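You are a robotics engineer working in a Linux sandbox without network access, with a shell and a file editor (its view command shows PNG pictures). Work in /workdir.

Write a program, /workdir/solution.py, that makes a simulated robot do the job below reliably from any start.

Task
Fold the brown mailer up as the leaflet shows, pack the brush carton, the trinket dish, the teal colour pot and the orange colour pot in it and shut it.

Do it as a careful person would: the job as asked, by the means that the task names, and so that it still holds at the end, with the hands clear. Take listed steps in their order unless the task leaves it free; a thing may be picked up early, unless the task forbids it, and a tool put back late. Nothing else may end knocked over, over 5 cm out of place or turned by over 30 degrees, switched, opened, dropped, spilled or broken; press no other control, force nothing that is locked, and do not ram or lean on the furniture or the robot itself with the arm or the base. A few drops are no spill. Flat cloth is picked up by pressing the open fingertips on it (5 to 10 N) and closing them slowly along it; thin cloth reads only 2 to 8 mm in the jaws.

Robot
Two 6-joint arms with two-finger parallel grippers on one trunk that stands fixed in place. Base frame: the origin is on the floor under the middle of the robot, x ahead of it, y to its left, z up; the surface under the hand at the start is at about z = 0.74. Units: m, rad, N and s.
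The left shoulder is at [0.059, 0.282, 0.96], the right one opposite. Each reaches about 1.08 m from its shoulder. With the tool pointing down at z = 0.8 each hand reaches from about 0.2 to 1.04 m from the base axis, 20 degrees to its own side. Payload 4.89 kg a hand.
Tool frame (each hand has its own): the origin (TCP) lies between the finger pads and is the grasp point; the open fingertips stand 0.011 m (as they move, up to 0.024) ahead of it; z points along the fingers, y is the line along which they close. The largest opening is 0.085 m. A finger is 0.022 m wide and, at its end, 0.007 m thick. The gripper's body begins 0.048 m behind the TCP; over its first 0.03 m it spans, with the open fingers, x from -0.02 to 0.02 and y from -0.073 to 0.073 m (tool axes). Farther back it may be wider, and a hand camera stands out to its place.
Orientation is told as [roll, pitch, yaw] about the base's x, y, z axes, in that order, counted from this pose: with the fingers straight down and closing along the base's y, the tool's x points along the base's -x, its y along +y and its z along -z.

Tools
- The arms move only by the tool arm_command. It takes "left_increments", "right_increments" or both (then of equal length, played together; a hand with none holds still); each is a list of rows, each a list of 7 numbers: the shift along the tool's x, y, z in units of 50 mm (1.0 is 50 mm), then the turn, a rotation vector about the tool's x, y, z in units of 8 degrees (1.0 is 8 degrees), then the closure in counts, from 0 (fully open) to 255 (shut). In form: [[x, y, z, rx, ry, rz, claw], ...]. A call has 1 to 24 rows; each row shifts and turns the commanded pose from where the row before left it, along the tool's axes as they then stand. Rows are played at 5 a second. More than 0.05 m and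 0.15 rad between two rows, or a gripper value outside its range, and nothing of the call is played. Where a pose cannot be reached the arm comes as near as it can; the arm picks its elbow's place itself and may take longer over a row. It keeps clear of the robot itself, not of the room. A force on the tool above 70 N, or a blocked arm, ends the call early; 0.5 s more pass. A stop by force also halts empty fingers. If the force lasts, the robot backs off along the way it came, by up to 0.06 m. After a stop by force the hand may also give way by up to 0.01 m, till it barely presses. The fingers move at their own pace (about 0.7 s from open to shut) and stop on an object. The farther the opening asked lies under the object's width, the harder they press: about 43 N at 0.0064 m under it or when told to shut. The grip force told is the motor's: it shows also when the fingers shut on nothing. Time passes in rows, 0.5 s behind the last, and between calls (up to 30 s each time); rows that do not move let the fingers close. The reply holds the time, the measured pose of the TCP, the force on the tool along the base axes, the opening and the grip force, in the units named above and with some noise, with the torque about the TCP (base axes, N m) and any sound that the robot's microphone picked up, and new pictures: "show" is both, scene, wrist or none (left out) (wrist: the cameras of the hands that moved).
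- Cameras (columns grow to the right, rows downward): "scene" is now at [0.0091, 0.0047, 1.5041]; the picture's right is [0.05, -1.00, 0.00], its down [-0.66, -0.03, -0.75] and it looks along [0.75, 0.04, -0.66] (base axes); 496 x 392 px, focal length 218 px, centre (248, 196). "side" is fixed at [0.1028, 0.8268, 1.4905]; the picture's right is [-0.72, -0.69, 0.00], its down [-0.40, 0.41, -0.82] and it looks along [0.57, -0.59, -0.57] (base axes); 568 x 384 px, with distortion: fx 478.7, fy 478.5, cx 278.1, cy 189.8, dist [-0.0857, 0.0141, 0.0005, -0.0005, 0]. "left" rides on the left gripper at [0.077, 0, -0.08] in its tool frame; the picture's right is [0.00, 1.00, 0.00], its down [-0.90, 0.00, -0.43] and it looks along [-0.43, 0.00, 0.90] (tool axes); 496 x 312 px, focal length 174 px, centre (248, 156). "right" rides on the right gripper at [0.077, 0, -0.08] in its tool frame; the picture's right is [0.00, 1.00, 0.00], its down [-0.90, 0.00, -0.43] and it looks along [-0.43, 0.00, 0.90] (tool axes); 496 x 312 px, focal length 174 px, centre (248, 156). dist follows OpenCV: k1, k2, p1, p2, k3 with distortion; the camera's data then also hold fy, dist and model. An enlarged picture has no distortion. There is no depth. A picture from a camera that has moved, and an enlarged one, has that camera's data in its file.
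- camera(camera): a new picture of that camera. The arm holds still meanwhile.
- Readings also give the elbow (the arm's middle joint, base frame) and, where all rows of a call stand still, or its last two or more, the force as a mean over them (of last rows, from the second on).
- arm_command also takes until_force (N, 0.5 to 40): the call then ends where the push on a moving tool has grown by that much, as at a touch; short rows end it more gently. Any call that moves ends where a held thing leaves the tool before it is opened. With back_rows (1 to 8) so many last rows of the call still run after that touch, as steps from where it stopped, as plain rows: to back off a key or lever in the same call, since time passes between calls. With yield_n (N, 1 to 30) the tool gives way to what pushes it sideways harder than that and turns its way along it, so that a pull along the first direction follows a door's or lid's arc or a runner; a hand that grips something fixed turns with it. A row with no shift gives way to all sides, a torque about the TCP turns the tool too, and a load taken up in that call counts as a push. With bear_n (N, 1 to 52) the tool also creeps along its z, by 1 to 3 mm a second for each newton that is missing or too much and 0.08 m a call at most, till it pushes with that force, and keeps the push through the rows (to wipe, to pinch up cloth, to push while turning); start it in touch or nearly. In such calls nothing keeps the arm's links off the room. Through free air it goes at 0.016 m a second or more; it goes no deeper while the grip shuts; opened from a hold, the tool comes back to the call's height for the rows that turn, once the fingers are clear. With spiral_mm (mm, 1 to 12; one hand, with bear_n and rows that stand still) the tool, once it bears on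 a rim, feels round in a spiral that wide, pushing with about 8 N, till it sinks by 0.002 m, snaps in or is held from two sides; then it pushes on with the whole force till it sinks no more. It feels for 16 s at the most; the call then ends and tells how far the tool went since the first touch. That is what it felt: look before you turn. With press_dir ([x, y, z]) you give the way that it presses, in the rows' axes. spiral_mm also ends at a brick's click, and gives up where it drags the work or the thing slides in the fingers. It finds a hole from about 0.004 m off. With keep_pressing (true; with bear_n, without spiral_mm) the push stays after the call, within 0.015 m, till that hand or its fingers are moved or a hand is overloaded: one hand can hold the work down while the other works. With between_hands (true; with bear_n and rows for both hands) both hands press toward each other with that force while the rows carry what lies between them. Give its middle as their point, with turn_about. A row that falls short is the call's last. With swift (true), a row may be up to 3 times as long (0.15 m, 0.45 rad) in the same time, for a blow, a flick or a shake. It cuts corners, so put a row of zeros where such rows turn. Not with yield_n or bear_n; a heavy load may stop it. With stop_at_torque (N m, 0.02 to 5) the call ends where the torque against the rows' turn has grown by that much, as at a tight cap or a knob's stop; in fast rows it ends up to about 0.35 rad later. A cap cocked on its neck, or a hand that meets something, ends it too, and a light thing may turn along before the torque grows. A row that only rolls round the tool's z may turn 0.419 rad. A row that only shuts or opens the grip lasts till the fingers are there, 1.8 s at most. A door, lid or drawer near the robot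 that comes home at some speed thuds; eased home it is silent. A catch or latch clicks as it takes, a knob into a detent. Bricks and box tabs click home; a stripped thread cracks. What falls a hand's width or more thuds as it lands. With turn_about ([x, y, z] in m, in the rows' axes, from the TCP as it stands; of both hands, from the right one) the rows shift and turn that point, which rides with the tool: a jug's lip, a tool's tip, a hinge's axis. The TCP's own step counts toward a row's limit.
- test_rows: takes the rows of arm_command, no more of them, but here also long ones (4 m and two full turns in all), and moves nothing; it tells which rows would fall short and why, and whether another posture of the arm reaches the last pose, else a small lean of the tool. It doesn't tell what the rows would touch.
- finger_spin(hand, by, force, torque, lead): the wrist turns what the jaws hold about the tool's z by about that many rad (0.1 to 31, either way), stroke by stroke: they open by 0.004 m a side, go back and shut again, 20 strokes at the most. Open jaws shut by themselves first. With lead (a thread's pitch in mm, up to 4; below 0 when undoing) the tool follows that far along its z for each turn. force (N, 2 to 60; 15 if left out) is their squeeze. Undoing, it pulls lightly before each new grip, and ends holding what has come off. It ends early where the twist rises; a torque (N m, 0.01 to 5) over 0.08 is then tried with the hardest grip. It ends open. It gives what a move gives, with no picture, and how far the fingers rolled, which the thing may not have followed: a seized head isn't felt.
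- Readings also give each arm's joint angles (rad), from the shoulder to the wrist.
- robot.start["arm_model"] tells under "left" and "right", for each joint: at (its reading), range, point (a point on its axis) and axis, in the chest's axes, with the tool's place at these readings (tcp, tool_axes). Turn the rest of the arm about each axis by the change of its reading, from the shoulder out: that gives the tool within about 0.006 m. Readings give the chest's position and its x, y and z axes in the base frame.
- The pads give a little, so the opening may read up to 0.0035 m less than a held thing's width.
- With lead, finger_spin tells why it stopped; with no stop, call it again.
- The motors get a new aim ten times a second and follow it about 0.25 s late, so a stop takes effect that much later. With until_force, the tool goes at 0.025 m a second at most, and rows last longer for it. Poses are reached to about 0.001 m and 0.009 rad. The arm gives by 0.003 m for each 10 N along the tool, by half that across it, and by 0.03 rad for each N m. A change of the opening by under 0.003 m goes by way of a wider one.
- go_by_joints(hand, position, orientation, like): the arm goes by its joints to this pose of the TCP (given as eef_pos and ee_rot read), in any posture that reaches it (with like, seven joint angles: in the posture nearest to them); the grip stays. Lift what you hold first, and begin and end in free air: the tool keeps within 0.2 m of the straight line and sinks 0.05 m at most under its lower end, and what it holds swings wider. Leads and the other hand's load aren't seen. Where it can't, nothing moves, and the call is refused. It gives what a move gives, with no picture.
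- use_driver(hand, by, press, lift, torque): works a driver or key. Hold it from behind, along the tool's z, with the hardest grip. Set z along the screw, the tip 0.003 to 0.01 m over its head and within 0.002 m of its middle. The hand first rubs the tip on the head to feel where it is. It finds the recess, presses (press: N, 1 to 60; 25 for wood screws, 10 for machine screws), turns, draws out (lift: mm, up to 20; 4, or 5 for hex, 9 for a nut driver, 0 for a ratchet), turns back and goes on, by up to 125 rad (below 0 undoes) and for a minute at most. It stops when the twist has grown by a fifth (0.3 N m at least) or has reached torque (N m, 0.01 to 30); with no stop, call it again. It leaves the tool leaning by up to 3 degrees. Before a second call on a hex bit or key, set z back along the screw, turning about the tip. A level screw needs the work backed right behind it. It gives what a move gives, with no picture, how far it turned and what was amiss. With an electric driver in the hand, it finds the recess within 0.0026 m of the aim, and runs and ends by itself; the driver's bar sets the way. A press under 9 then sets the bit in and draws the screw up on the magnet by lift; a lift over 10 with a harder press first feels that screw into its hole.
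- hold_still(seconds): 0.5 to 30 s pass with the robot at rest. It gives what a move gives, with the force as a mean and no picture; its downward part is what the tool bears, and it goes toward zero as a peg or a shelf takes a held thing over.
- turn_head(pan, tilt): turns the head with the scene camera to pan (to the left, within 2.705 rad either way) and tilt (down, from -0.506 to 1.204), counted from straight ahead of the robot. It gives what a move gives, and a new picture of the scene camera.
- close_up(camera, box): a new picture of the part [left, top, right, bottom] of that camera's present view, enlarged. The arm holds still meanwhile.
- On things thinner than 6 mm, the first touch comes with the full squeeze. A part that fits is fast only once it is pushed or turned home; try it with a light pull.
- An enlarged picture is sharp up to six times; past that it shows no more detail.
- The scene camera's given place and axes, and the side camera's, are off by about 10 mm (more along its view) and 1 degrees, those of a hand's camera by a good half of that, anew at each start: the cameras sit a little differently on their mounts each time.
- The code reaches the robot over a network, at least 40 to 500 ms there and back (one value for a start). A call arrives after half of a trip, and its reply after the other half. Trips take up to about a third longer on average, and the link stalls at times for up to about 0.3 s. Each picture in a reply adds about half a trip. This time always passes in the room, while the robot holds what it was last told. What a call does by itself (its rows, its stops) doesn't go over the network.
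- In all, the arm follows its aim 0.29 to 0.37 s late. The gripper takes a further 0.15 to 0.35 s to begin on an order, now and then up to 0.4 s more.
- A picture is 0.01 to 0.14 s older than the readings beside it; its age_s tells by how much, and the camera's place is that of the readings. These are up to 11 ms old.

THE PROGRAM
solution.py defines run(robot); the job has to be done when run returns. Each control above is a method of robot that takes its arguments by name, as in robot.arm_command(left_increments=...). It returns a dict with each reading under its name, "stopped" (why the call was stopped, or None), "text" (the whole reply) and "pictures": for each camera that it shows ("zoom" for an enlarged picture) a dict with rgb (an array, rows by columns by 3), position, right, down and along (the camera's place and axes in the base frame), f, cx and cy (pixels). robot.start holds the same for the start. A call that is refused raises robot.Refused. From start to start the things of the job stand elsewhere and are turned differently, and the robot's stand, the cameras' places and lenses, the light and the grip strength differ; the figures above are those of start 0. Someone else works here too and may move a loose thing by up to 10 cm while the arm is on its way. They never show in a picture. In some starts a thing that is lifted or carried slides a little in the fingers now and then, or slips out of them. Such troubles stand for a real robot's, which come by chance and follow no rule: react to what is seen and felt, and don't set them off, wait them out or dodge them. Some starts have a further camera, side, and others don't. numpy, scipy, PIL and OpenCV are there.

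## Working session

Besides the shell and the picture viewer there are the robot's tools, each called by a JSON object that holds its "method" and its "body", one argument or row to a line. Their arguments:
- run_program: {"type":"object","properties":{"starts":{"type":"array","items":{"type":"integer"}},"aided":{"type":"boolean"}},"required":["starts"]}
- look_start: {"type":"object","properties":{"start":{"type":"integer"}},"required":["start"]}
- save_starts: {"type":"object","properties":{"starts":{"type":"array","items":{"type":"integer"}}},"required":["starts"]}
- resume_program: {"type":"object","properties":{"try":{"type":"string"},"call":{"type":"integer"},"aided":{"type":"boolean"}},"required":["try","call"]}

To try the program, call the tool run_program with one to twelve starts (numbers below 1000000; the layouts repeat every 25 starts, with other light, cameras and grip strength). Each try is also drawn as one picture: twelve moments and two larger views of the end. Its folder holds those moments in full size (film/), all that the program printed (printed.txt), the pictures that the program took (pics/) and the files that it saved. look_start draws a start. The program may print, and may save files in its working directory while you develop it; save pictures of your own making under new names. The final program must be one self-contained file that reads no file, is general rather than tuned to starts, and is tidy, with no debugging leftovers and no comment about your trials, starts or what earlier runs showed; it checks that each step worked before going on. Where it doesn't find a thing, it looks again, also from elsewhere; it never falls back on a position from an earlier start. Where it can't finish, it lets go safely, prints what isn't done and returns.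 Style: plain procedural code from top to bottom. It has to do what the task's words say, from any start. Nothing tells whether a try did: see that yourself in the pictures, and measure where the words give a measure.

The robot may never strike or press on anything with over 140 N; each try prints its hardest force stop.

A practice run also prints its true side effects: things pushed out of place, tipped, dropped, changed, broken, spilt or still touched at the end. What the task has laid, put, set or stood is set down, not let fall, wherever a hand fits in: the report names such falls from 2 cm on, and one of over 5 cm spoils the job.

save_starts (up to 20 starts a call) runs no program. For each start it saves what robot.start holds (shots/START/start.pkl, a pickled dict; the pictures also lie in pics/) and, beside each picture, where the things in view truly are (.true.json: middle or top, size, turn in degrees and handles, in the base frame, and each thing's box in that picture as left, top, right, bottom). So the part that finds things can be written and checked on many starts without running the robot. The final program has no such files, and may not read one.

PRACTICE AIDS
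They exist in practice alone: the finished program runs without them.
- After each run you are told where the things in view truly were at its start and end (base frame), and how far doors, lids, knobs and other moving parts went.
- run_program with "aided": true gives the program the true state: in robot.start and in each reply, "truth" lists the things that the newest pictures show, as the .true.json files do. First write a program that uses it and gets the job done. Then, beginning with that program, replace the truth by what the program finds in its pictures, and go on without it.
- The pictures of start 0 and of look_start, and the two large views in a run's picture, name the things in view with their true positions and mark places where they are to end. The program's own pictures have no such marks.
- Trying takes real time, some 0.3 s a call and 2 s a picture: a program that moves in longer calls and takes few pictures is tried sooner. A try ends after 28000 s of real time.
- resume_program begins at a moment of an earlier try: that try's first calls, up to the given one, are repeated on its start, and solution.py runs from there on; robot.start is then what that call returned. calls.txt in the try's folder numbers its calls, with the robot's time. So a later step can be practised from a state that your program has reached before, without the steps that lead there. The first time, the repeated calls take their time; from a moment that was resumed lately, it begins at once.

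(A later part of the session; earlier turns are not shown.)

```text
wn mailer inside', 'top': [0.856, -0.097, 0.742], 'size': [0.142, 0.086], 'yaw': 88.0}, {'name': 'trinket dish', 'centre': [0.889, 0.25, 0.75], 'size': [0.058, 0.055, 0.02], 'yaw': -95.0, 'tilt': 0, 'foot_top_z': [0.74, 0.76]}, {'name': 'colour pot', 'centre': [1.023, -0.34, 0.75], 'size': [0.037, 0.037, 0.021], 'yaw': -57.0, 'tilt': 0, 'foot_top_z': [0.74, 0.761]}, {'name': 'colour pot', 'centre': [0.831, -0.352, 0.75], 'size': [0.037, 0.037, 0.021], 'yaw': 15.0, 'tilt': 0, 'foot_top_z': [0.74, 0.761]}, {'name': 'brown mailer lid', 'centre': [0.695, -0.091, 0.741], 'moves': 'turns', 'axis': [0.04, 1.0, 0.0], 'pivot': [0.75, -0.093, 0.741], 'now': -0.0, 'shut_open': [90.0, 0.0]}, {'name': 'brown mailer back wall', 'centre': [0.777, -0.094, 0.741], 'moves': 'turns', 'axis': [0.04, 1.0, 0.0], 'pivot': [0.804, -0.095, 0.741], 'now': -0.0, 'shut_open': [90.0, 0.0]}, {'name': 'brown mailer tuck flap', 'centre': [0.617, -0.088, 0.741], 'handles': [[0.601, -0.088, 0.741]], 'moves': 'turns', 'axis': [0.04, 1.0, 0.0], 'pivot': [0.641, -0.089, 0.741], 'now': -0.0, 'shut_open': [90.0, 0.0]}, {'name': 'brown mailer left lid wing', 'centre': [0.69, -0.193, 0.741], 'handles': [[0.677, -0.211, 0.741]], 'moves': 'turns', 'axis': [-1.0, 0.04, 0.0], 'pivot': [0.693, -0.173, 0.741], 'now': 0.0, 'shut_open': [90.0, 0.0]}, {'name': 'brown mailer right lid wing', 'centre': [0.697, 0.012, 0.741], 'handles': [[0.686, 0.03, 0.741]], 'moves': 'turns', 'axis': [1.0, -0.04, 0.0], 'pivot': [0.699, -0.009, 0.741], 'now': 0.0, 'shut_open': [90.0, 0.0]}, {'name': 'brown mailer left back ear', 'centre': [0.775, -0.207, 0.741], 'handles': [[0.778, -0.226, 0.741]], 'moves': 'turns', 'axis': [-1.0, 0.04, 0.0], 'pivot': [0.773, -0.182, 0.741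], 'now': 0.0, 'shut_open': [90.0, 0.0]}, {'name': 'brown mailer right back ear', 'centre': [0.783, 0.019, 0.741], 'handles': [[0.787, 0.038, 0.741]], 'moves': 'turns', 'axis': [1.0, -0.04, 0.0], 'pivot': [0.78, -0.006, 0.741], 'now': 0.0, 'shut_open': [90.0, 0.0]}, {'name': 'letter e block', 'centre': [0.73, 0.455, 0.76], 'size': [0.016, 0.028, 0.031], 'yaw': -93.0, 'tilt': 0, 'foot_top_z': [0.745, 0.776]}, {'name': 'letter d block', 'centre': [0.73, 0.405, 0.76], 'size': [0.016, 0.028, 0.031], 'yaw': 94.0, 'tilt': 0, 'foot_top_z': [0.745, 0.776]}, {'name': 'brown mailer left outer wall', 'centre': [0.856, -0.215, 0.741], 'moves': 'turns', 'axis': [-1.0, 0.04, 0.0], 'pivot': [0.857, -0.188, 0.741], 'now': -0.0, 'shut_open': [90.0, 0.0]}], 'pictures': {}}

start 5: the program ran to its end; ended at 54 s after 39 calls; force stops 0; side effects: none; picture: runs/035_start5/film.png
truly, at the start (base frame, m): brown mailer middle [0.848, 0.089, 0.741], turned 115.0 degrees; brush carton middle [0.695, 0.354, 0.749], turned -12.0 degrees; brown mailer inside top [0.844, 0.087, 0.742], turned 115.0 degrees; trinket dish middle [0.662, 0.243, 0.75], turned -170.0 degrees; colour pot middle [0.9, -0.224, 0.75], turned -86.0 degrees; colour pot middle [0.767, -0.315, 0.75], turned 83.0 degrees; brown mailer left lid wing middle [0.74, -0.075, 0.741], turned to 0.0 degrees (shut 90.0, open 0.0); brown mailer tuck flap middle [0.627, -0.015, 0.741], turned to -0.0 degrees (shut 90.0, open 0.0); pouring collar middle [0.69, -0.45, 0.746], turned -90.0 degrees; brown mailer right lid wing middle [0.653, 0.111, 0.741], turned to 0.0 degrees (shut 90.0, open 0.0); mould key middle [0.785, -0.423, 0.748], turned -90.0 degrees; brown mailer lid middle [0.698, 0.019, 0.741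], turned to -0.0 degrees (shut 90.0, open 0.0); brown mailer left back ear middle [0.822, -0.048, 0.741], turned to 0.0 degrees (shut 90.0, open 0.0); brown mailer right back ear middle [0.726, 0.157, 0.741], turned to 0.0 degrees (shut 90.0, open 0.0); mould key middle [0.84, -0.418, 0.748], turned -90.0 degrees; brown mailer right inner wall middle [0.773, 0.248, 0.741], turned to 0.0 degrees (shut 90.0, open 0.0)
truly, at the end (base frame, m): brown mailer middle [0.848, 0.089, 0.741], turned 115.0 degrees; brush carton middle [0.695, 0.354, 0.749], turned -12.0 degrees; brown mailer inside top [0.844, 0.087, 0.742], turned 115.0 degrees; trinket dish middle [0.662, 0.243, 0.75], turned -170.0 degrees; colour pot middle [0.9, -0.224, 0.75], turned -86.0 degrees; colour pot middle [0.767, -0.315, 0.75], turned 83.0 degrees; letter d block middle [0.68, 0.505, 0.76], turned 94.0 degrees; pouring collar middle [0.69, -0.45, 0.746], turned -90.0 degrees; plaster cup model middle [0.685, -0.545, 0.766], turned -90.0 degrees; letter e block middle [0.68, 0.555, 0.76], turned -93.0 degrees; letter h block middle [0.68, 0.605, 0.76], turned -87.0 degrees; letter a block middle [0.74, 0.505, 0.76], turned -85.0 degrees; letter m block middle [0.74, 0.555, 0.76], turned -92.0 degrees; foot ring middle [0.69, -0.63, 0.745], turned -90.0 degrees; type tray middle [0.71, 0.605, 0.745], turned -90.0 degrees; letter a block middle [0.68, 0.655, 0.76], turned -94.0 degrees
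truly, parts that move: brown mailer left lid wing turns from 90 (shut) to 0 (open) degrees: 0 at the start, 0 to 0 on the way, 0 at the end; brown mailer tuck flap turns from 90 (shut) to 0 (open) degrees: -0 at the start, -0 to -0 on the way, -0 at the end; brown mailer right lid wing turns from 90 (shut) to 0 (open) degrees: 0 at the start, 0 to 0 on the way, 0 at the end; brown mailer lid turns from 90 (shut) to 0 (open) degrees: -0 at the start, -0 to -0 on the way, -0 at the end; brown mailer left back ear turns from 90 (shut) to 0 (open) degrees: 0 at the start, 0 to 0 on the way, 0 at the end; brown mailer right back ear turns from 90 (shut) to 0 (open) degrees: 0 at the start, 0 to 0 on the way, 0 at the end; brown mailer right inner wall turns from 90 (shut) to 0 (open) degrees: 0 at the start, 0 to 0 on the way, 0 at the end; brown mailer back wall turns from 90 (shut) to 0 (open) degrees: -0 at the start, -0 to -0 on the way, -0 at the end
rown mailer inside', 'top': [0.844, 0.087, 0.742], 'size': [0.142, 0.086], 'yaw': 115.0}, {'name': 'trinket dish', 'centre': [0.662, 0.243, 0.75], 'size': [0.058, 0.055, 0.02], 'yaw': -170.0, 'tilt': 0, 'foot_top_z': [0.74, 0.76]}, {'name': 'colour pot', 'centre': [0.9, -0.224, 0.75], 'size': [0.037, 0.037, 0.021], 'yaw': -86.0, 'tilt': 0, 'foot_top_z': [0.74, 0.761]}, {'name': 'colour pot', 'centre': [0.767, -0.315, 0.75], 'size': [0.037, 0.037, 0.021], 'yaw': 83.0, 'tilt': 0, 'foot_top_z': [0.74, 0.761]}, {'name': 'brown mailer lid', 'centre': [0.698, 0.019, 0.741], 'moves': 'turns', 'axis': [-0.43, 0.9, 0.0], 'pivot': [0.748, 0.042, 0.741], 'now': -0.0, 'shut_open': [90.0, 0.0]}, {'name': 'brown mailer back wall', 'centre': [0.773, 0.054, 0.741], 'moves': 'turns', 'axis': [-0.43, 0.9, 0.0], 'pivot': [0.797, 0.065, 0.741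], 'now': -0.0, 'shut_open': [90.0, 0.0]}, {'name': 'brown mailer right lid wing', 'centre': [0.653, 0.111, 0.741], 'handles': [[0.635, 0.122, 0.741]], 'moves': 'turns', 'axis': [0.9, 0.43, 0.0], 'pivot': [0.664, 0.094, 0.741], 'now': 0.0, 'shut_open': [90.0, 0.0]}, {'name': 'brown mailer right back ear', 'centre': [0.726, 0.157, 0.741], 'handles': [[0.721, 0.176, 0.741]], 'moves': 'turns', 'axis': [0.9, 0.43, 0.0], 'pivot': [0.734, 0.133, 0.741], 'now': 0.0, 'shut_open': [90.0, 0.0]}, {'name': 'brown mailer tuck flap', 'centre': [0.627, -0.015, 0.741], 'handles': [[0.613, -0.022, 0.741]], 'moves': 'turns', 'axis': [-0.43, 0.9, 0.0], 'pivot': [0.649, -0.004, 0.741], 'now': -0.0, 'shut_open': [90.0, 0.0]}, {'name': 'letter d block', 'centre': [0.68, 0.505, 0.76], 'size': [0.016, 0.028, 0.031], 'yaw': 94.0, 'tilt': 0, 'foot_top_z': [0.745, 0.776]}, {'name': 'brown mailer left lid wing', 'centre': [0.74, -0.075, 0.741], 'handles': [[0.737, -0.096, 0.741]], 'moves': 'turns', 'axis': [-0.9, -0.43, 0.0], 'pivot': [0.734, -0.055, 0.741], 'now': 0.0, 'shut_open': [90.0, 0.0]}, {'name': 'brown mailer right outer wall', 'centre': [0.797, 0.196, 0.741], 'moves': 'turns', 'axis': [0.9, 0.43, 0.0], 'pivot': [0.809, 0.171, 0.741], 'now': -0.0, 'shut_open': [90.0, 0.0]}, {'name': 'brown mailer left back ear', 'centre': [0.822, -0.048, 0.741], 'handles': [[0.834, -0.064, 0.741]], 'moves': 'turns', 'axis': [-0.9, -0.43, 0.0], 'pivot': [0.81, -0.026, 0.741], 'now': 0.0, 'shut_open': [90.0, 0.0]}, {'name': 'letter e block', 'centre': [0.68, 0.555, 0.76], 'size': [0.016, 0.028, 0.031], 'yaw': -93.0, 'tilt': 0, 'foot_top_z': [0.745, 0.776]}], 'pictures': {}}

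start 6: the program ran to its end; ended at 77 s after 39 calls; force stops 0; side effects: none; picture: runs/035_start6/film.png
truly, at the start (base frame, m): brown mailer middle [0.814, -0.205, 0.741], turned 14.0 degrees; brush carton middle [0.745, 0.205, 0.749], turned 147.0 degrees; brown mailer inside top [0.813, -0.201, 0.742], turned 14.0 degrees; trinket dish middle [0.987, 0.155, 0.75], turned -74.0 degrees; colour pot middle [0.956, -0.345, 0.75], turned 148.0 degrees; colour pot middle [0.767, -0.437, 0.75], turned -58.0 degrees; brown mailer left inner wall middle [0.643, -0.247, 0.741], turned to -0.0 degrees (shut 90.0, open 0.0); brown mailer left wall top middle [0.671, -0.24, 0.741], turned to -0.0 degrees (shut 90.0, open 0.0); brown mailer left front ear middle [0.724, -0.311, 0.741], turned to -0.0 degrees (shut 90.0, open 0.0); brown mailer left outer wall middle [0.699, -0.233, 0.741], turned to -0.0 degrees (shut 90.0, open 0.0); brown mailer left back ear middle [0.685, -0.153, 0.741], turned to 0.0 degrees (shut 90.0, open 0.0); brown mailer tuck flap middle [0.756, 0.032, 0.741], turned to -0.0 degrees (shut 90.0, open 0.0); letter d block middle [0.73, 0.405, 0.76], turned 94.0 degrees; pouring collar middle [0.74, -0.55, 0.746], turned -90.0 degrees; brown mailer front wall middle [0.834, -0.285, 0.741], turned to 0.0 degrees (shut 90.0, open 0.0); letter a block middle [0.79, 0.405, 0.76], turned -85.0 degrees
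truly, at the end (base frame, m): brown mailer middle [0.814, -0.205, 0.741], turned 14.0 degrees; brush carton middle [0.745, 0.205, 0.749], turned 147.0 degrees; brown mailer inside top [0.813, -0.201, 0.742], turned 14.0 degrees; trinket dish middle [0.987, 0.155, 0.75], turned -74.0 degrees; colour pot middle [0.956, -0.345, 0.75], turned 148.0 degrees; colour pot middle [0.767, -0.437, 0.75], turned -58.0 degrees; letter d block middle [0.73, 0.405, 0.76], turned 94.0 degrees; letter e block middle [0.73, 0.455, 0.76], turned -93.0 degrees; letter h block middle [0.73, 0.505, 0.76], turned -87.0 degrees; brown mailer left inner wall middle [0.643, -0.247, 0.741], turned to -0.0 degrees (shut 90.0, open 0.0); letter a block middle [0.73, 0.555, 0.76], turned -94.0 degrees; brown mailer left front ear middle [0.724, -0.311, 0.741], turned to -0.0 degrees (shut 90.0, open 0.0); brown mailer left wall top middle [0.671, -0.24, 0.741], turned to -0.0 degrees (shut 90.0, open 0.0); pouring collar middle [0.74, -0.55, 0.746], turned -90.0 degrees; type tray middle [0.76, 0.505, 0.745], turned -90.0 degrees; letter m block middle [0.79, 0.455, 0.76], turned -92.0 degrees
truly, parts that move: brown mailer left inner wall turns from 90 (shut) to 0 (open) degrees: -0 at the start, -0 to -0 on the way, -0 at the end; brown mailer left wall top turns from 90 (shut) to 0 (open) degrees: -0 at the start, -0 to -0 on the way, -0 at the end; brown mailer left front ear turns from 90 (shut) to 0 (open) degrees: -0 at the start, -0 to -0 on the way, -0 at the end; brown mailer left outer wall turns from 90 (shut) to 0 (open) degrees: -0 at the start, -0 to -0 on the way, -0 at the end; brown mailer left back ear turns from 90 (shut) to 0 (open) degrees: 0 at the start, 0 to 0 on the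 way, 0 at the end; brown mailer tuck flap turns from 90 (shut) to 0 (open) degrees: -0 at the start, -0 to -0 on the way, -0 at the end; brown mailer front wall turns from 90 (shut) to 0 (open) degrees: 0 at the start, 0 to 0 on the way, 0 at the end; brown mailer left lid wing turns from 90 (shut) to 0 (open) degrees: 0 at the start, 0 to 0 on the way, 0 at the end
, {'name': 'brown mailer inside', 'top': [0.813, -0.201, 0.742], 'size': [0.142, 0.086], 'yaw': 14.0}, {'name': 'trinket dish', 'centre': [0.987, 0.155, 0.75], 'size': [0.058, 0.055, 0.02], 'yaw': -74.0, 'tilt': 0, 'foot_top_z': [0.74, 0.76]}, {'name': 'colour pot', 'centre': [0.956, -0.345, 0.75], 'size': [0.037, 0.037, 0.021], 'yaw': 148.0, 'tilt': 0, 'foot_top_z': [0.74, 0.761]}, {'name': 'colour pot', 'centre': [0.767, -0.437, 0.75], 'size': [0.037, 0.037, 0.021], 'yaw': -58.0, 'tilt': 0, 'foot_top_z': [0.74, 0.761]}, {'name': 'brown mailer left back ear', 'centre': [0.685, -0.153, 0.741], 'handles': [[0.667, -0.161, 0.741]], 'moves': 'turns', 'axis': [-0.24, 0.97, 0.0], 'pivot': [0.708, -0.145, 0.741], 'now': 0.0, 'shut_open': [90.0, 0.0]}, {'name': 'brown mailer back wall', 'centre': [0.794, -0.124, 0.741], 'moves': 'turns', 'axis': [0.97, 0.24, 0.0], 'pivot': [0.8, -0.151, 0.741], 'now': -0.0, 'shut_open': [90.0, 0.0]}, {'name': 'brown mailer left lid wing', 'centre': [0.674, -0.067, 0.741], 'handles': [[0.654, -0.06, 0.741]], 'moves': 'turns', 'axis': [-0.24, 0.97, 0.0], 'pivot': [0.695, -0.065, 0.741], 'now': 0.0, 'shut_open': [90.0, 0.0]}, {'name': 'brown mailer left outer wall', 'centre': [0.699, -0.233, 0.741], 'moves': 'turns', 'axis': [-0.24, 0.97, 0.0], 'pivot': [0.726, -0.227, 0.741], 'now': -0.0, 'shut_open': [90.0, 0.0]}, {'name': 'brown mailer left wall top', 'centre': [0.671, -0.24, 0.741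], 'moves': 'turns', 'axis': [-0.24, 0.97, 0.0], 'pivot': [0.673, -0.24, 0.741], 'now': -0.0, 'shut_open': [90.0, 0.0]}, {'name': 'brown mailer lid', 'centre': [0.774, -0.045, 0.741], 'moves': 'turns', 'axis': [0.97, 0.24, 0.0], 'pivot': [0.788, -0.098, 0.741], 'now': -0.0, 'shut_open': [90.0, 0.0]}, {'name': 'brown mailer left inner wall', 'centre': [0.643, -0.247, 0.741], 'handles': [[0.624, -0.252, 0.741]], 'moves': 'turns', 'axis': [-0.24, 0.97, 0.0], 'pivot': [0.669, -0.241, 0.741], 'now': -0.0, 'shut_open': [90.0, 0.0]}, {'name': 'brown mailer left front ear', 'centre': [0.724, -0.311, 0.741], 'handles': [[0.704, -0.312, 0.741]], 'moves': 'turns', 'axis': [-0.24, 0.97, 0.0], 'pivot': [0.748, -0.307, 0.741], 'now': -0.0, 'shut_open': [90.0, 0.0]}, {'name': 'letter d block', 'centre': [0.73, 0.405, 0.76], 'size': [0.016, 0.028, 0.031], 'yaw': 94.0, 'tilt': 0, 'foot_top_z': [0.745, 0.776]}, {'name': 'letter e block', 'centre': [0.73, 0.455, 0.76], 'size': [0.016, 0.028, 0.031], 'yaw': -93.0, 'tilt': 0, 'foot_top_z': [0.745, 0.776]}], 'pictures': {}}

start 7: the program ran to its end; ended at 60 s after 39 calls; force stops 0; side effects: none; picture: runs/035_start7/film.png
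truly, at the start (base frame, m): brown mailer middle [0.838, 0.059, 0.741], turned 87.0 degrees; brush carton middle [0.745, 0.313, 0.749], turned -151.0 degrees; brown mailer inside top [0.834, 0.059, 0.742], turned 87.0 degrees; trinket dish middle [0.985, 0.229, 0.75], turned 167.0 degrees; colour pot middle [0.709, -0.234, 0.75], turned -116.0 degrees; colour pot middle [0.969, -0.379, 0.75], turned 167.0 degrees; brown mailer left lid wing middle [0.665, -0.034, 0.741], turned to 0.0 degrees (shut 90.0, open 0.0); brown mailer left inner wall middle [0.828, -0.117, 0.741], turned to 0.0 degrees (shut 90.0, open 0.0); pouring collar middle [0.74, -0.5, 0.746], turned -90.0 degrees; brown mailer left back ear middle [0.75, -0.049, 0.741], turned to 0.0 degrees (shut 90.0, open 0.0); brown mailer right lid wing middle [0.677, 0.171, 0.741], turned to 0.0 degrees (shut 90.0, open 0.0); brown mailer left wall top middle [0.83, -0.088, 0.741], turned to 0.0 degrees (shut 90.0, open 0.0); mould key middle [0.835, -0.473, 0.748], turned -90.0 degrees; letter d block middle [0.73, 0.455, 0.76], turned 94.0 degrees; brown mailer tuck flap middle [0.594, 0.072, 0.741], turned to -0.0 degrees (shut 90.0, open 0.0); brown mailer left outer wall middle [0.831, -0.059, 0.741], turned to -0.0 degrees (shut 90.0, open 0.0)
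truly, at the end (base frame, m): brown mailer middle [0.838, 0.059, 0.741], turned 87.0 degrees; brush carton middle [0.745, 0.313, 0.749], turned -151.0 degrees; brown mailer inside top [0.834, 0.059, 0.742], turned 87.0 degrees; trinket dish middle [0.985, 0.229, 0.75], turned 167.0 degrees; colour pot middle [0.709, -0.234, 0.75], turned -116.0 degrees; colour pot middle [0.969, -0.379, 0.75], turned 167.0 degrees; letter d block middle [0.73, 0.455, 0.76], turned 94.0 degrees; letter e block middle [0.73, 0.505, 0.76], turned -93.0 degrees; pouring collar middle [0.74, -0.5, 0.746], turned -90.0 degrees; plaster cup model middle [0.735, -0.595, 0.766], turned -90.0 degrees; letter a block middle [0.79, 0.455, 0.76], turned -85.0 degrees; letter m block middle [0.79, 0.505, 0.76], turned -92.0 degrees; type tray middle [0.76, 0.555, 0.745], turned -90.0 degrees; letter k block middle [0.79, 0.555, 0.76], turned -86.0 degrees; brown mailer right lid wing middle [0.677, 0.171, 0.741], turned to 0.0 degrees (shut 90.0, open 0.0); mould key middle [0.835, -0.473, 0.748], turned -90.0 degrees
truly, parts that move: brown mailer left lid wing turns from 90 (shut) to 0 (open) degrees: 0 at the start, 0 to 0 on the way, 0 at the end; brown mailer left inner wall turns from 90 (shut) to 0 (open) degrees: 0 at the start, 0 to 0 on the way, 0 at the end; brown mailer left back ear turns from 90 (shut) to 0 (open) degrees: 0 at the start, 0 to 0 on the way, 0 at the end; brown mailer right lid wing turns from 90 (shut) to 0 (open) degrees: 0 at the start, 0 to 0 on the way, 0 at the end; brown mailer left wall top turns from 90 (shut) to 0 (open) degrees: 0 at the start, 0 to 0 on the way, 0 at the end; brown mailer tuck flap turns from 90 (shut) to 0 (open) degrees: -0 at the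 start, -0 to -0 on the way, -0 at the end; brown mailer left outer wall turns from 90 (shut) to 0 (open) degrees: -0 at the start, -0 to -0 on the way, -0 at the end; brown mailer lid turns from 90 (shut) to 0 (open) degrees: -0 at the start, -0 to -0 on the way, -0 at the end
.742], 'size': [0.142, 0.086], 'yaw': 87.0}, {'name': 'trinket dish', 'centre': [0.985, 0.229, 0.75], 'size': [0.058, 0.055, 0.02], 'yaw': 167.0, 'tilt': 0, 'foot_top_z': [0.74, 0.76]}, {'name': 'colour pot', 'centre': [0.709, -0.234, 0.75], 'size': [0.037, 0.037, 0.021], 'yaw': -116.0, 'tilt': 0, 'foot_top_z': [0.74, 0.761]}, {'name': 'colour pot', 'centre': [0.969, -0.379, 0.75], 'size': [0.037, 0.037, 0.021], 'yaw': 167.0, 'tilt': 0, 'foot_top_z': [0.74, 0.761]}, {'name': 'brown mailer lid', 'centre': [0.673, 0.068, 0.741], 'moves': 'turns', 'axis': [0.05, 1.0, 0.0], 'pivot': [0.728, 0.065, 0.741], 'now': -0.0, 'shut_open': [90.0, 0.0]}, {'name': 'brown mailer back wall', 'centre': [0.755, 0.064, 0.741], 'moves': 'turns', 'axis': [0.05, 1.0, 0.0], 'pivot': [0.782, 0.062, 0.741], 'now': -0.0, 'shut_open': [90.0, 0.0]}, {'name': 'brown mailer tuck flap', 'centre': [0.594, 0.072, 0.741], 'handles': [[0.578, 0.073, 0.741]], 'moves': 'turns', 'axis': [0.05, 1.0, 0.0], 'pivot': [0.618, 0.071, 0.741], 'now': -0.0, 'shut_open': [90.0, 0.0]}, {'name': 'brown mailer left lid wing', 'centre': [0.665, -0.034, 0.741], 'handles': [[0.652, -0.051, 0.741]], 'moves': 'turns', 'axis': [-1.0, 0.05, 0.0], 'pivot': [0.669, -0.014, 0.741], 'now': 0.0, 'shut_open': [90.0, 0.0]}, {'name': 'brown mailer right lid wing', 'centre': [0.677, 0.171, 0.741], 'handles': [[0.666, 0.189, 0.741]], 'moves': 'turns', 'axis': [1.0, -0.05, 0.0], 'pivot': [0.678, 0.15, 0.741], 'now': 0.0, 'shut_open': [90.0, 0.0]}, {'name': 'brown mailer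 left back ear', 'centre': [0.75, -0.049, 0.741], 'handles': [[0.753, -0.069, 0.741]], 'moves': 'turns', 'axis': [-1.0, 0.05, 0.0], 'pivot': [0.749, -0.025, 0.741], 'now': 0.0, 'shut_open': [90.0, 0.0]}, {'name': 'brown mailer right back ear', 'centre': [0.763, 0.176, 0.741], 'handles': [[0.768, 0.196, 0.741]], 'moves': 'turns', 'axis': [1.0, -0.05, 0.0], 'pivot': [0.759, 0.152, 0.741], 'now': 0.0, 'shut_open': [90.0, 0.0]}, {'name': 'letter d block', 'centre': [0.73, 0.455, 0.76], 'size': [0.016, 0.028, 0.031], 'yaw': 94.0, 'tilt': 0, 'foot_top_z': [0.745, 0.776]}, {'name': 'brown mailer left outer wall', 'centre': [0.831, -0.059, 0.741], 'moves': 'turns', 'axis': [-1.0, 0.05, 0.0], 'pivot': [0.833, -0.032, 0.741], 'now': -0.0, 'shut_open': [90.0, 0.0]}, {'name': 'brown mailer right outer wall', 'centre': [0.844, 0.177, 0.741], 'moves': 'turns', 'axis': [1.0, -0.05, 0.0], 'pivot': [0.843, 0.15, 0.741], 'now': -0.0, 'shut_open': [90.0, 0.0]}], 'pictures': {}}

start 9: the program ran to its end; ended at 64 s after 39 calls; force stops 0; side effects: none; picture: runs/035_start9/film.png
truly, at the start (base frame, m): brown mailer middle [0.782, -0.054, 0.741], turned -102.0 degrees; brush carton middle [0.701, 0.192, 0.749], turned 79.0 degrees; brown mailer inside top [0.786, -0.055, 0.742], turned -102.0 degrees; trinket dish middle [0.8, 0.307, 0.75], turned -8.0 degrees; colour pot middle [0.862, -0.215, 0.75], turned 172.0 degrees; colour pot middle [0.884, -0.294, 0.75], turned -117.0 degrees; letter d block middle [0.68, 0.505, 0.76], turned 94.0 degrees; letter a block middle [0.74, 0.505, 0.76], turned -85.0 degrees; brass thumb nut middle [0.83, 0.415, 0.746], turned -90.0 degrees; pouring collar middle [0.69, -0.45, 0.746], turned -90.0 degrees; mould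 key middle [0.785, -0.423, 0.748], turned -90.0 degrees; letter e block middle [0.68, 0.555, 0.76], turned -93.0 degrees; plaster cup model middle [0.685, -0.545, 0.766], turned -90.0 degrees; letter m block middle [0.74, 0.555, 0.76], turned -92.0 degrees; mould key middle [0.84, -0.418, 0.748], turned -90.0 degrees; brown mailer left front ear middle [0.727, 0.074, 0.741], turned to -0.0 degrees (shut 90.0, open 0.0)
truly, at the end (base frame, m): brown mailer middle [0.782, -0.054, 0.741], turned -102.0 degrees; brush carton middle [0.701, 0.192, 0.749], turned 79.0 degrees; brown mailer inside top [0.786, -0.055, 0.742], turned -102.0 degrees; trinket dish middle [0.8, 0.307, 0.75], turned -8.0 degrees; colour pot middle [0.862, -0.215, 0.75], turned 172.0 degrees; colour pot middle [0.884, -0.294, 0.75], turned -117.0 degrees; letter d block middle [0.68, 0.505, 0.76], turned 94.0 degrees; pouring collar middle [0.69, -0.45, 0.746], turned -90.0 degrees; plaster cup model middle [0.685, -0.545, 0.766], turned -90.0 degrees; letter e block middle [0.68, 0.555, 0.76], turned -93.0 degrees; letter a block middle [0.74, 0.505, 0.76], turned -85.0 degrees; letter h block middle [0.68, 0.605, 0.76], turned -87.0 degrees; letter m block middle [0.74, 0.555, 0.76], turned -92.0 degrees; type tray middle [0.71, 0.605, 0.745], turned -90.0 degrees; foot ring middle [0.69, -0.63, 0.745], turned -90.0 degrees; letter a block middle [0.68, 0.655, 0.76], turned -94.0 degrees
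truly, parts that move: brown mailer left front ear turns from 90 (shut) to 0 (open) degrees: -0 at the start, -0 to -0 on the way, -0 at the end; brown mailer front wall turns from 90 (shut) to 0 (open) degrees: 0 at the start, 0 to 0 on the way, 0 at the end; brown mailer right outer wall turns from 90 (shut) to 0 (open) degrees: -0 at the start, -0 to -0 on the way, -0 at the end; brown mailer right front ear turns from 90 (shut) to 0 (open) degrees: -0 at the start, -0 to -0 on the way, -0 at the end; brown mailer back wall turns from 90 (shut) to 0 (open) degrees: -0 at the start, -0 to -0 on the way, -0 at the end; brown mailer right wall top turns from 90 (shut) to 0 (open) degrees: 0 at the start, 0 to 0 on the way, 0 at the end; brown mailer left outer wall turns from 90 (shut) to 0 (open) degrees: 0 at the start, 0 to 0 on the way, 0 at the end; brown mailer right back ear turns from 90 (shut) to 0 (open) degrees: -0 at the start, -0 to -0 on the way, -0 at the end
55, 0.742], 'size': [0.142, 0.086], 'yaw': -102.0}, {'name': 'trinket dish', 'centre': [0.8, 0.307, 0.75], 'size': [0.058, 0.055, 0.02], 'yaw': -8.0, 'tilt': 0, 'foot_top_z': [0.74, 0.76]}, {'name': 'colour pot', 'centre': [0.862, -0.215, 0.75], 'size': [0.037, 0.037, 0.021], 'yaw': 172.0, 'tilt': 0, 'foot_top_z': [0.74, 0.761]}, {'name': 'colour pot', 'centre': [0.884, -0.294, 0.75], 'size': [0.037, 0.037, 0.021], 'yaw': -117.0, 'tilt': 0, 'foot_top_z': [0.74, 0.761]}, {'name': 'brown mailer front wall', 'centre': [0.702, -0.036, 0.741], 'moves': 'turns', 'axis': [0.22, 0.98, 0.0], 'pivot': [0.728, -0.042, 0.741], 'now': 0.0, 'shut_open': [90.0, 0.0]}, {'name': 'brown mailer right outer wall', 'centre': [0.757, -0.169, 0.741], 'moves': 'turns', 'axis': [-0.98, 0.22, 0.0], 'pivot': [0.763, -0.143, 0.741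], 'now': -0.0, 'shut_open': [90.0, 0.0]}, {'name': 'brown mailer right front ear', 'centre': [0.678, -0.147, 0.741], 'handles': [[0.678, -0.167, 0.741]], 'moves': 'turns', 'axis': [-0.98, 0.22, 0.0], 'pivot': [0.682, -0.122, 0.741], 'now': -0.0, 'shut_open': [90.0, 0.0]}, {'name': 'brown mailer back wall', 'centre': [0.863, -0.072, 0.741], 'moves': 'turns', 'axis': [-0.22, -0.98, 0.0], 'pivot': [0.837, -0.066, 0.741], 'now': -0.0, 'shut_open': [90.0, 0.0]}, {'name': 'brown mailer right wall top', 'centre': [0.75, -0.198, 0.741], 'moves': 'turns', 'axis': [-0.98, 0.22, 0.0], 'pivot': [0.751, -0.195, 0.741], 'now': 0.0, 'shut_open': [90.0, 0.0]}, {'name': 'letter d block', 'centre': [0.68, 0.505, 0.76], 'size': [0.016, 0.028, 0.031], 'yaw': 94.0, 'tilt': 0, 'foot_top_z': [0.745, 0.776]}, {'name': 'brown mailer left outer wall', 'centre': [0.808, 0.061, 0.741], 'moves': 'turns', 'axis': [0.98, -0.22, 0.0], 'pivot': [0.802, 0.035, 0.741], 'now': 0.0, 'shut_open': [90.0, 0.0]}, {'name': 'brown mailer right back ear', 'centre': [0.837, -0.182, 0.741], 'handles': [[0.829, -0.2, 0.741]], 'moves': 'turns', 'axis': [-0.98, 0.22, 0.0], 'pivot': [0.845, -0.158, 0.741], 'now': -0.0, 'shut_open': [90.0, 0.0]}, {'name': 'brown mailer left front ear', 'centre': [0.727, 0.074, 0.741], 'handles': [[0.735, 0.092, 0.741]], 'moves': 'turns', 'axis': [0.98, -0.22, 0.0], 'pivot': [0.72, 0.05, 0.741], 'now': -0.0, 'shut_open': [90.0, 0.0]}, {'name': 'brown mailer right inner wall', 'centre': [0.744, -0.226, 0.741], 'handles': [[0.74, -0.244, 0.741]], 'moves': 'turns', 'axis': [-0.98, 0.22, 0.0], 'pivot': [0.75, -0.2, 0.741], 'now': 0.0, 'shut_open': [90.0, 0.0]}], 'pictures': {}}

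start 10: the program ran to its end; ended at 66 s after 39 calls; force stops 0; side effects: none; picture: runs/035_start10/film.png
truly, at the start (base frame, m): brown mailer middle [0.758, 0.024, 0.741], turned -81.0 degrees; brush carton middle [0.773, 0.344, 0.749], turned 72.0 degrees; brown mailer inside top [0.762, 0.024, 0.742], turned -81.0 degrees; trinket dish middle [0.874, 0.377, 0.75], turned -134.0 degrees; colour pot middle [1.034, -0.131, 0.75], turned 56.0 degrees; colour pot middle [0.721, -0.253, 0.75], turned -22.0 degrees; brown mailer right front ear middle [0.695, -0.1, 0.741], turned to -0.0 degrees (shut 90.0, open 0.0); brown mailer front wall middle [0.676, 0.011, 0.741], turned to 0.0 degrees (shut 90.0, open 0.0); brown mailer right inner wall middle [0.785, -0.15, 0.741], turned to 0.0 degrees (shut 90.0, open 0.0); brown mailer right wall top middle [0.781, -0.122, 0.741], turned to 0.0 degrees (shut 90.0, open 0.0); brown mailer right outer wall middle [0.776, -0.093, 0.741], turned to 0.0 degrees (shut 90.0, open 0.0); brown mailer left front ear middle [0.661, 0.123, 0.741], turned to -0.0 degrees (shut 90.0, open 0.0); brown mailer left inner wall middle [0.731, 0.198, 0.741], turned to 0.0 degrees (shut 90.0, open 0.0); brown mailer left wall top middle [0.736, 0.169, 0.741], turned to 0.0 degrees (shut 90.0, open 0.0); pouring collar middle [0.74, -0.4, 0.746], turned -90.0 degrees; brown mailer left outer wall middle [0.74, 0.14, 0.741], turned to -0.0 degrees (shut 90.0, open 0.0)
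truly, at the end (base frame, m): brown mailer middle [0.758, 0.024, 0.741], turned -81.0 degrees; brush carton middle [0.773, 0.344, 0.749], turned 72.0 degrees; brown mailer inside top [0.762, 0.024, 0.742], turned -81.0 degrees; trinket dish middle [0.874, 0.377, 0.75], turned -134.0 degrees; colour pot middle [1.034, -0.131, 0.75], turned 56.0 degrees; colour pot middle [0.721, -0.253, 0.75], turned -22.0 degrees; plaster cup model middle [0.735, -0.495, 0.766], turned -90.0 degrees; pouring collar middle [0.74, -0.4, 0.746], turned -90.0 degrees; letter d block middle [0.73, 0.555, 0.76], turned 94.0 degrees; foot ring middle [0.74, -0.58, 0.745], turned -90.0 degrees; letter a block middle [0.79, 0.555, 0.76], turned -85.0 degrees; letter m block middle [0.79, 0.605, 0.76], turned -92.0 degrees; brown mailer left inner wall middle [0.731, 0.198, 0.741], turned to 0.0 degrees (shut 90.0, open 0.0); mould key middle [0.835, -0.373, 0.748], turned -90.0 degrees; type tray middle [0.76, 0.655, 0.745], turned -90.0 degrees; brown mailer left front ear middle [0.661, 0.123, 0.741], turned to -0.0 degrees (shut 90.0, open 0.0)
truly, parts that move: brown mailer right front ear turns from 90 (shut) to 0 (open) degrees: -0 at the start, -0 to -0 on the way, -0 at the end; brown mailer front wall turns from 90 (shut) to 0 (open) degrees: 0 at the start, 0 to 0 on the way, 0 at the end; brown mailer right inner wall turns from 90 (shut) to 0 (open) degrees: 0 at the start, 0 to 0 on the way, 0 at the end; brown mailer right wall top turns from 90 (shut) to 0 (open) degrees: 0 at the start, 0 to 0 on the way, 0 at the end; brown mailer right outer wall turns from 90 (shut) to 0 (open) degrees: 0 at the start, 0 to 0 on the way, 0 at the end; brown mailer left front ear turns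 from 90 (shut) to 0 (open) degrees: -0 at the start, -0 to -0 on the way, -0 at the end; brown mailer left inner wall turns from 90 (shut) to 0 (open) degrees: 0 at the start, 0 to 0 on the way, 0 at the end; brown mailer left wall top turns from 90 (shut) to 0 (open) degrees: 0 at the start, 0 to 0 on the way, 0 at the end
, 'yaw': -81.0}, {'name': 'trinket dish', 'centre': [0.874, 0.377, 0.75], 'size': [0.058, 0.055, 0.02], 'yaw': -134.0, 'tilt': 0, 'foot_top_z': [0.74, 0.76]}, {'name': 'colour pot', 'centre': [1.034, -0.131, 0.75], 'size': [0.037, 0.037, 0.021], 'yaw': 56.0, 'tilt': 0, 'foot_top_z': [0.74, 0.761]}, {'name': 'colour pot', 'centre': [0.721, -0.253, 0.75], 'size': [0.037, 0.037, 0.021], 'yaw': -22.0, 'tilt': 0, 'foot_top_z': [0.74, 0.761]}, {'name': 'brown mailer front wall', 'centre': [0.676, 0.011, 0.741], 'moves': 'turns', 'axis': [-0.15, 0.99, 0.0], 'pivot': [0.703, 0.015, 0.741], 'now': 0.0, 'shut_open': [90.0, 0.0]}, {'name': 'brown mailer left outer wall', 'centre': [0.74, 0.14, 0.741], 'moves': 'turns', 'axis': [0.99, 0.15, 0.0], 'pivot': [0.744, 0.114, 0.741], 'now': -0.0, 'shut_open': [90.0, 0.0]}, {'name': 'brown mailer left front ear', 'centre': [0.661, 0.123, 0.741], 'handles': [[0.661, 0.143, 0.741]], 'moves': 'turns', 'axis': [0.99, 0.15, 0.0], 'pivot': [0.662, 0.098, 0.741], 'now': -0.0, 'shut_open': [90.0, 0.0]}, {'name': 'brown mailer back wall', 'centre': [0.84, 0.036, 0.741], 'moves': 'turns', 'axis': [0.15, -0.99, 0.0], 'pivot': [0.814, 0.032, 0.741], 'now': -0.0, 'shut_open': [90.0, 0.0]}, {'name': 'brown mailer right outer wall', 'centre': [0.776, -0.093, 0.741], 'moves': 'turns', 'axis': [-0.99, -0.15, 0.0], 'pivot': [0.772, -0.066, 0.741], 'now': 0.0, 'shut_open': [90.0, 0.0]}, {'name': 'brown mailer right front ear', 'centre':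 [0.695, -0.1, 0.741], 'handles': [[0.702, -0.119, 0.741]], 'moves': 'turns', 'axis': [-0.99, -0.15, 0.0], 'pivot': [0.689, -0.076, 0.741], 'now': -0.0, 'shut_open': [90.0, 0.0]}, {'name': 'brown mailer left wall top', 'centre': [0.736, 0.169, 0.741], 'moves': 'turns', 'axis': [0.99, 0.15, 0.0], 'pivot': [0.736, 0.167, 0.741], 'now': 0.0, 'shut_open': [90.0, 0.0]}, {'name': 'brown mailer left back ear', 'centre': [0.822, 0.148, 0.741], 'handles': [[0.815, 0.166, 0.741]], 'moves': 'turns', 'axis': [0.99, 0.15, 0.0], 'pivot': [0.827, 0.124, 0.741], 'now': 0.0, 'shut_open': [90.0, 0.0]}, {'name': 'brown mailer right wall top', 'centre': [0.781, -0.122, 0.741], 'moves': 'turns', 'axis': [-0.99, -0.15, 0.0], 'pivot': [0.78, -0.119, 0.741], 'now': 0.0, 'shut_open': [90.0, 0.0]}, {'name': 'brown mailer left inner wall', 'centre': [0.731, 0.198, 0.741], 'handles': [[0.729, 0.217, 0.741]], 'moves': 'turns', 'axis': [0.99, 0.15, 0.0], 'pivot': [0.735, 0.172, 0.741], 'now': 0.0, 'shut_open': [90.0, 0.0]}], 'pictures': {}}

start 11: the program ran to its end; ended at 65 s after 39 calls; force stops 0; side effects: none; picture: runs/035_start11/film.png
truly, at the start (base frame, m): brown mailer middle [0.8, 0.021, 0.741], turned 144.0 degrees; brush carton middle [0.977, 0.278, 0.749], turned -171.0 degrees; brown mailer inside top [0.797, 0.018, 0.742], turned 144.0 degrees; trinket dish middle [0.871, 0.229, 0.75], turned -143.0 degrees; colour pot middle [0.865, -0.387, 0.75], turned 134.0 degrees; colour pot middle [0.893, -0.287, 0.75], turned -119.0 degrees; brown mailer tuck flap middle [0.656, -0.176, 0.741], turned to -0.0 degrees (shut 90.0, open 0.0); brown mailer right lid wing middle [0.619, -0.053, 0.741], turned to 0.0 degrees (shut 90.0, open 0.0); brown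 mailer lid middle [0.703, -0.112, 0.741], turned to -0.0 degrees (shut 90.0, open 0.0); letter a block middle [0.73, 0.605, 0.76], turned -94.0 degrees; brown mailer left lid wing middle [0.785, -0.174, 0.741], turned to 0.0 degrees (shut 90.0, open 0.0); letter h block middle [0.73, 0.555, 0.76], turned -87.0 degrees; letter e block middle [0.73, 0.505, 0.76], turned -93.0 degrees; brown mailer right back ear middle [0.661, 0.022, 0.741], turned to 0.0 degrees (shut 90.0, open 0.0)
truly, at the end (base frame, m): brown mailer middle [0.8, 0.021, 0.741], turned 144.0 degrees; brush carton middle [0.977, 0.278, 0.749], turned -171.0 degrees; brown mailer inside top [0.797, 0.018, 0.742], turned 144.0 degrees; trinket dish middle [0.871, 0.229, 0.75], turned -143.0 degrees; colour pot middle [0.865, -0.387, 0.75], turned 134.0 degrees; colour pot middle [0.893, -0.287, 0.75], turned -119.0 degrees; letter d block middle [0.73, 0.455, 0.76], turned 94.0 degrees; letter e block middle [0.73, 0.505, 0.76], turned -93.0 degrees; pouring collar middle [0.74, -0.5, 0.746], turned -90.0 degrees; letter h block middle [0.73, 0.555, 0.76], turned -87.0 degrees; plaster cup model middle [0.735, -0.595, 0.766], turned -90.0 degrees; letter a block middle [0.79, 0.455, 0.76], turned -85.0 degrees; letter m block middle [0.79, 0.505, 0.76], turned -92.0 degrees; type tray middle [0.76, 0.555, 0.745], turned -90.0 degrees; brown mailer tuck flap middle [0.656, -0.176, 0.741], turned to -0.0 degrees (shut 90.0, open 0.0); letter k block middle [0.79, 0.555, 0.76], turned -86.0 degrees
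truly, parts that move: brown mailer tuck flap turns from 90 (shut) to 0 (open) degrees: -0 at the start, -0 to -0 on the way, -0 at the end; brown mailer right lid wing turns from 90 (shut) to 0 (open) degrees: 0 at the start, 0 to 0 on the way, 0 at the end; brown mailer lid turns from 90 (shut) to 0 (open) degrees: -0 at the start, -0 to -0 on the way, -0 at the end; brown mailer left lid wing turns from 90 (shut) to 0 (open) degrees: 0 at the start, 0 to 0 on the way, 0 at the end; brown mailer right back ear turns from 90 (shut) to 0 (open) degrees: 0 at the start, 0 to 0 on the way, 0 at the end; brown mailer back wall turns from 90 (shut) to 0 (open) degrees: -0 at the start, -0 to -0 on the way, -0 at the end; brown mailer right outer wall turns from 90 (shut) to 0 (open) degrees: -0 at the start, -0 to -0 on the way, -0 at the end; brown mailer right wall top turns from 90 (shut) to 0 (open) degrees: -0 at the start, -0 to -0 on the way, -0 at the end
142, 0.086], 'yaw': 144.0}, {'name': 'trinket dish', 'centre': [0.871, 0.229, 0.75], 'size': [0.058, 0.055, 0.02], 'yaw': -143.0, 'tilt': 0, 'foot_top_z': [0.74, 0.76]}, {'name': 'colour pot', 'centre': [0.865, -0.387, 0.75], 'size': [0.037, 0.037, 0.021], 'yaw': 134.0, 'tilt': 0, 'foot_top_z': [0.74, 0.761]}, {'name': 'colour pot', 'centre': [0.893, -0.287, 0.75], 'size': [0.037, 0.037, 0.021], 'yaw': -119.0, 'tilt': 0, 'foot_top_z': [0.74, 0.761]}, {'name': 'brown mailer right back ear', 'centre': [0.661, 0.022, 0.741], 'handles': [[0.647, 0.037, 0.741]], 'moves': 'turns', 'axis': [0.59, 0.81, 0.0], 'pivot': [0.679, 0.006, 0.741], 'now': 0.0, 'shut_open': [90.0, 0.0]}, {'name': 'brown mailer right lid wing', 'centre': [0.619, -0.053, 0.741], 'handles': [[0.597, -0.052, 0.741]], 'moves': 'turns', 'axis': [0.59, 0.81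, 0.0], 'pivot': [0.637, -0.063, 0.741], 'now': 0.0, 'shut_open': [90.0, 0.0]}, {'name': 'brown mailer back wall', 'centre': [0.751, -0.046, 0.741], 'moves': 'turns', 'axis': [-0.81, 0.59, 0.0], 'pivot': [0.767, -0.024, 0.741], 'now': -0.0, 'shut_open': [90.0, 0.0]}, {'name': 'brown mailer lid', 'centre': [0.703, -0.112, 0.741], 'moves': 'turns', 'axis': [-0.81, 0.59, 0.0], 'pivot': [0.735, -0.068, 0.741], 'now': -0.0, 'shut_open': [90.0, 0.0]}, {'name': 'brown mailer right outer wall', 'centre': [0.704, 0.091, 0.741], 'moves': 'turns', 'axis': [0.59, 0.81, 0.0], 'pivot': [0.726, 0.075, 0.741], 'now': -0.0, 'shut_open': [90.0, 0.0]}, {'name': 'brown mailer right wall top', 'centre': [0.681, 0.108, 0.741], 'moves': 'turns', 'axis': [0.59, 0.81, 0.0], 'pivot': [0.683, 0.106, 0.741], 'now': -0.0, 'shut_open': [90.0, 0.0]}, {'name': 'brown mailer tuck flap', 'centre': [0.656, -0.176, 0.741], 'handles': [[0.647, -0.189, 0.741]], 'moves': 'turns', 'axis': [-0.81, 0.59, 0.0], 'pivot': [0.671, -0.156, 0.741], 'now': -0.0, 'shut_open': [90.0, 0.0]}, {'name': 'brown mailer right inner wall', 'centre': [0.657, 0.125, 0.741], 'handles': [[0.642, 0.136, 0.741]], 'moves': 'turns', 'axis': [0.59, 0.81, 0.0], 'pivot': [0.679, 0.109, 0.741], 'now': 0.0, 'shut_open': [90.0, 0.0]}, {'name': 'brown mailer left lid wing', 'centre': [0.785, -0.174, 0.741], 'handles': [[0.792, -0.194, 0.741]], 'moves': 'turns', 'axis': [-0.59, -0.81, 0.0], 'pivot': [0.77, -0.16, 0.741], 'now': 0.0, 'shut_open': [90.0, 0.0]}, {'name': 'letter d block', 'centre': [0.73, 0.455, 0.76], 'size': [0.016, 0.028, 0.031], 'yaw': 94.0, 'tilt': 0, 'foot_top_z': [0.745, 0.776]}], 'pictures': {}}

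start 13: the program ran to its end; ended at 56 s after 39 calls; force stops 0; side effects: none; picture: runs/035_start13/film.png
truly, at the start (base frame, m): brown mailer middle [0.889, -0.032, 0.741], turned 69.0 degrees; brush carton middle [0.787, 0.274, 0.749], turned 131.0 degrees; brown mailer inside top [0.885, -0.031, 0.742], turned 69.0 degrees; trinket dish middle [0.914, 0.277, 0.75], turned 149.0 degrees; colour pot middle [0.807, -0.336, 0.75], turned 6.0 degrees; colour pot middle [0.818, -0.268, 0.75], turned 56.0 degrees; brown mailer tuck flap middle [0.661, 0.054, 0.741], turned to -0.0 degrees (shut 90.0, open 0.0); brown mailer right lid wing middle [0.769, 0.123, 0.741], turned to 0.0 degrees (shut 90.0, open 0.0); brown mailer lid middle [0.735, 0.026, 0.741], turned to -0.0 degrees (shut 90.0, open 0.0); brown mailer left lid wing middle [0.696, -0.069, 0.741], turned to 0.0 degrees (shut 90.0, open 0.0); pouring collar middle [0.69, -0.45, 0.746], turned -90.0 degrees; brown mailer left back ear middle [0.773, -0.109, 0.741], turned to 0.0 degrees (shut 90.0, open 0.0); brown mailer left inner wall middle [0.826, -0.197, 0.741], turned to 0.0 degrees (shut 90.0, open 0.0); mould key middle [0.785, -0.423, 0.748], turned -90.0 degrees; brown mailer left wall top middle [0.837, -0.17, 0.741], turned to 0.0 degrees (shut 90.0, open 0.0); brown mailer right back ear middle [0.853, 0.102, 0.741], turned to 0.0 degrees (shut 90.0, open 0.0)
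truly, at the end (base frame, m): brown mailer middle [0.889, -0.032, 0.741], turned 69.0 degrees; brush carton middle [0.787, 0.274, 0.749], turned 131.0 degrees; brown mailer inside top [0.885, -0.031, 0.742], turned 69.0 degrees; trinket dish middle [0.914, 0.277, 0.75], turned 149.0 degrees; colour pot middle [0.807, -0.336, 0.75], turned 6.0 degrees; colour pot middle [0.818, -0.268, 0.75], turned 56.0 degrees; letter d block middle [0.68, 0.505, 0.76], turned 94.0 degrees; pouring collar middle [0.69, -0.45, 0.746], turned -90.0 degrees; plaster cup model middle [0.685, -0.545, 0.766], turned -90.0 degrees; letter e block middle [0.68, 0.555, 0.76], turned -93.0 degrees; letter h block middle [0.68, 0.605, 0.76], turned -87.0 degrees; letter a block middle [0.74, 0.505, 0.76], turned -85.0 degrees; letter m block middle [0.74, 0.555, 0.76], turned -92.0 degrees; type tray middle [0.71, 0.605, 0.745], turned -90.0 degrees; foot ring middle [0.69, -0.63, 0.745], turned -90.0 degrees; letter a block middle [0.68, 0.655, 0.76], turned -94.0 degrees
truly, parts that move: brown mailer tuck flap turns from 90 (shut) to 0 (open) degrees: -0 at the start, -0 to -0 on the way, -0 at the end; brown mailer right lid wing turns from 90 (shut) to 0 (open) degrees: 0 at the start, 0 to 0 on the way, 0 at the end; brown mailer lid turns from 90 (shut) to 0 (open) degrees: -0 at the start, -0 to -0 on the way, -0 at the end; brown mailer left lid wing turns from 90 (shut) to 0 (open) degrees: 0 at the start, 0 to 0 on the way, 0 at the end; brown mailer left back ear turns from 90 (shut) to 0 (open) degrees: 0 at the start, 0 to 0 on the way, 0 at the end; brown mailer left inner wall turns from 90 (shut) to 0 (open) degrees: 0 at the start, 0 to 0 on the way, 0 at the end; brown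 mailer left wall top turns from 90 (shut) to 0 (open) degrees: 0 at the start, 0 to 0 on the way, 0 at the end; brown mailer right back ear turns from 90 (shut) to 0 (open) degrees: 0 at the start, 0 to 0 on the way, 0 at the end
mailer inside', 'top': [0.885, -0.031, 0.742], 'size': [0.142, 0.086], 'yaw': 69.0}, {'name': 'trinket dish', 'centre': [0.914, 0.277, 0.75], 'size': [0.058, 0.055, 0.02], 'yaw': 149.0, 'tilt': 0, 'foot_top_z': [0.74, 0.76]}, {'name': 'colour pot', 'centre': [0.807, -0.336, 0.75], 'size': [0.037, 0.037, 0.021], 'yaw': 6.0, 'tilt': 0, 'foot_top_z': [0.74, 0.761]}, {'name': 'colour pot', 'centre': [0.818, -0.268, 0.75], 'size': [0.037, 0.037, 0.021], 'yaw': 56.0, 'tilt': 0, 'foot_top_z': [0.74, 0.761]}, {'name': 'brown mailer lid', 'centre': [0.735, 0.026, 0.741], 'moves': 'turns', 'axis': [0.35, 0.94, 0.0], 'pivot': [0.786, 0.007, 0.741], 'now': -0.0, 'shut_open': [90.0, 0.0]}, {'name': 'brown mailer back wall', 'centre': [0.811, -0.003, 0.741], 'moves': 'turns', 'axis': [0.35, 0.94, 0.0], 'pivot': [0.836, -0.012, 0.741], 'now': -0.0, 'shut_open': [90.0, 0.0]}, {'name': 'brown mailer left lid wing', 'centre': [0.696, -0.069, 0.741], 'handles': [[0.679, -0.082, 0.741]], 'moves': 'turns', 'axis': [-0.94, 0.35, 0.0], 'pivot': [0.706, -0.051, 0.741], 'now': 0.0, 'shut_open': [90.0, 0.0]}, {'name': 'brown mailer left back ear', 'centre': [0.773, -0.109, 0.741], 'handles': [[0.769, -0.129, 0.741]], 'moves': 'turns', 'axis': [-0.94, 0.35, 0.0], 'pivot': [0.779, -0.085, 0.741], 'now': 0.0, 'shut_open': [90.0, 0.0]}, {'name': 'brown mailer tuck flap', 'centre': [0.661, 0.054, 0.741], 'handles': [[0.646, 0.06, 0.741]], 'moves': 'turns', 'axis': [0.35, 0.94, 0.0], 'pivot': [0.683, 0.046, 0.741], 'now': -0.0, 'shut_open': [90.0, 0.0]}, {'name': 'letter d block',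 'centre': [0.68, 0.505, 0.76], 'size': [0.016, 0.028, 0.031], 'yaw': 94.0, 'tilt': 0, 'foot_top_z': [0.745, 0.776]}, {'name': 'brown mailer right lid wing', 'centre': [0.769, 0.123, 0.741], 'handles': [[0.764, 0.144, 0.741]], 'moves': 'turns', 'axis': [0.94, -0.35, 0.0], 'pivot': [0.765, 0.103, 0.741], 'now': 0.0, 'shut_open': [90.0, 0.0]}, {'name': 'brown mailer right back ear', 'centre': [0.853, 0.102, 0.741], 'handles': [[0.863, 0.119, 0.741]], 'moves': 'turns', 'axis': [0.94, -0.35, 0.0], 'pivot': [0.842, 0.08, 0.741], 'now': 0.0, 'shut_open': [90.0, 0.0]}, {'name': 'letter e block', 'centre': [0.68, 0.555, 0.76], 'size': [0.016, 0.028, 0.031], 'yaw': -93.0, 'tilt': 0, 'foot_top_z': [0.745, 0.776]}, {'name': 'brown mailer left outer wall', 'centre': [0.847, -0.143, 0.741], 'moves': 'turns', 'axis': [-0.94, 0.35, 0.0], 'pivot': [0.857, -0.117, 0.741], 'now': -0.0, 'shut_open': [90.0, 0.0]}], 'pictures': {}}

start 14: the program ran to its end; ended at 62 s after 39 calls; force stops 0; side effects: none; picture: runs/035_start14/film.png
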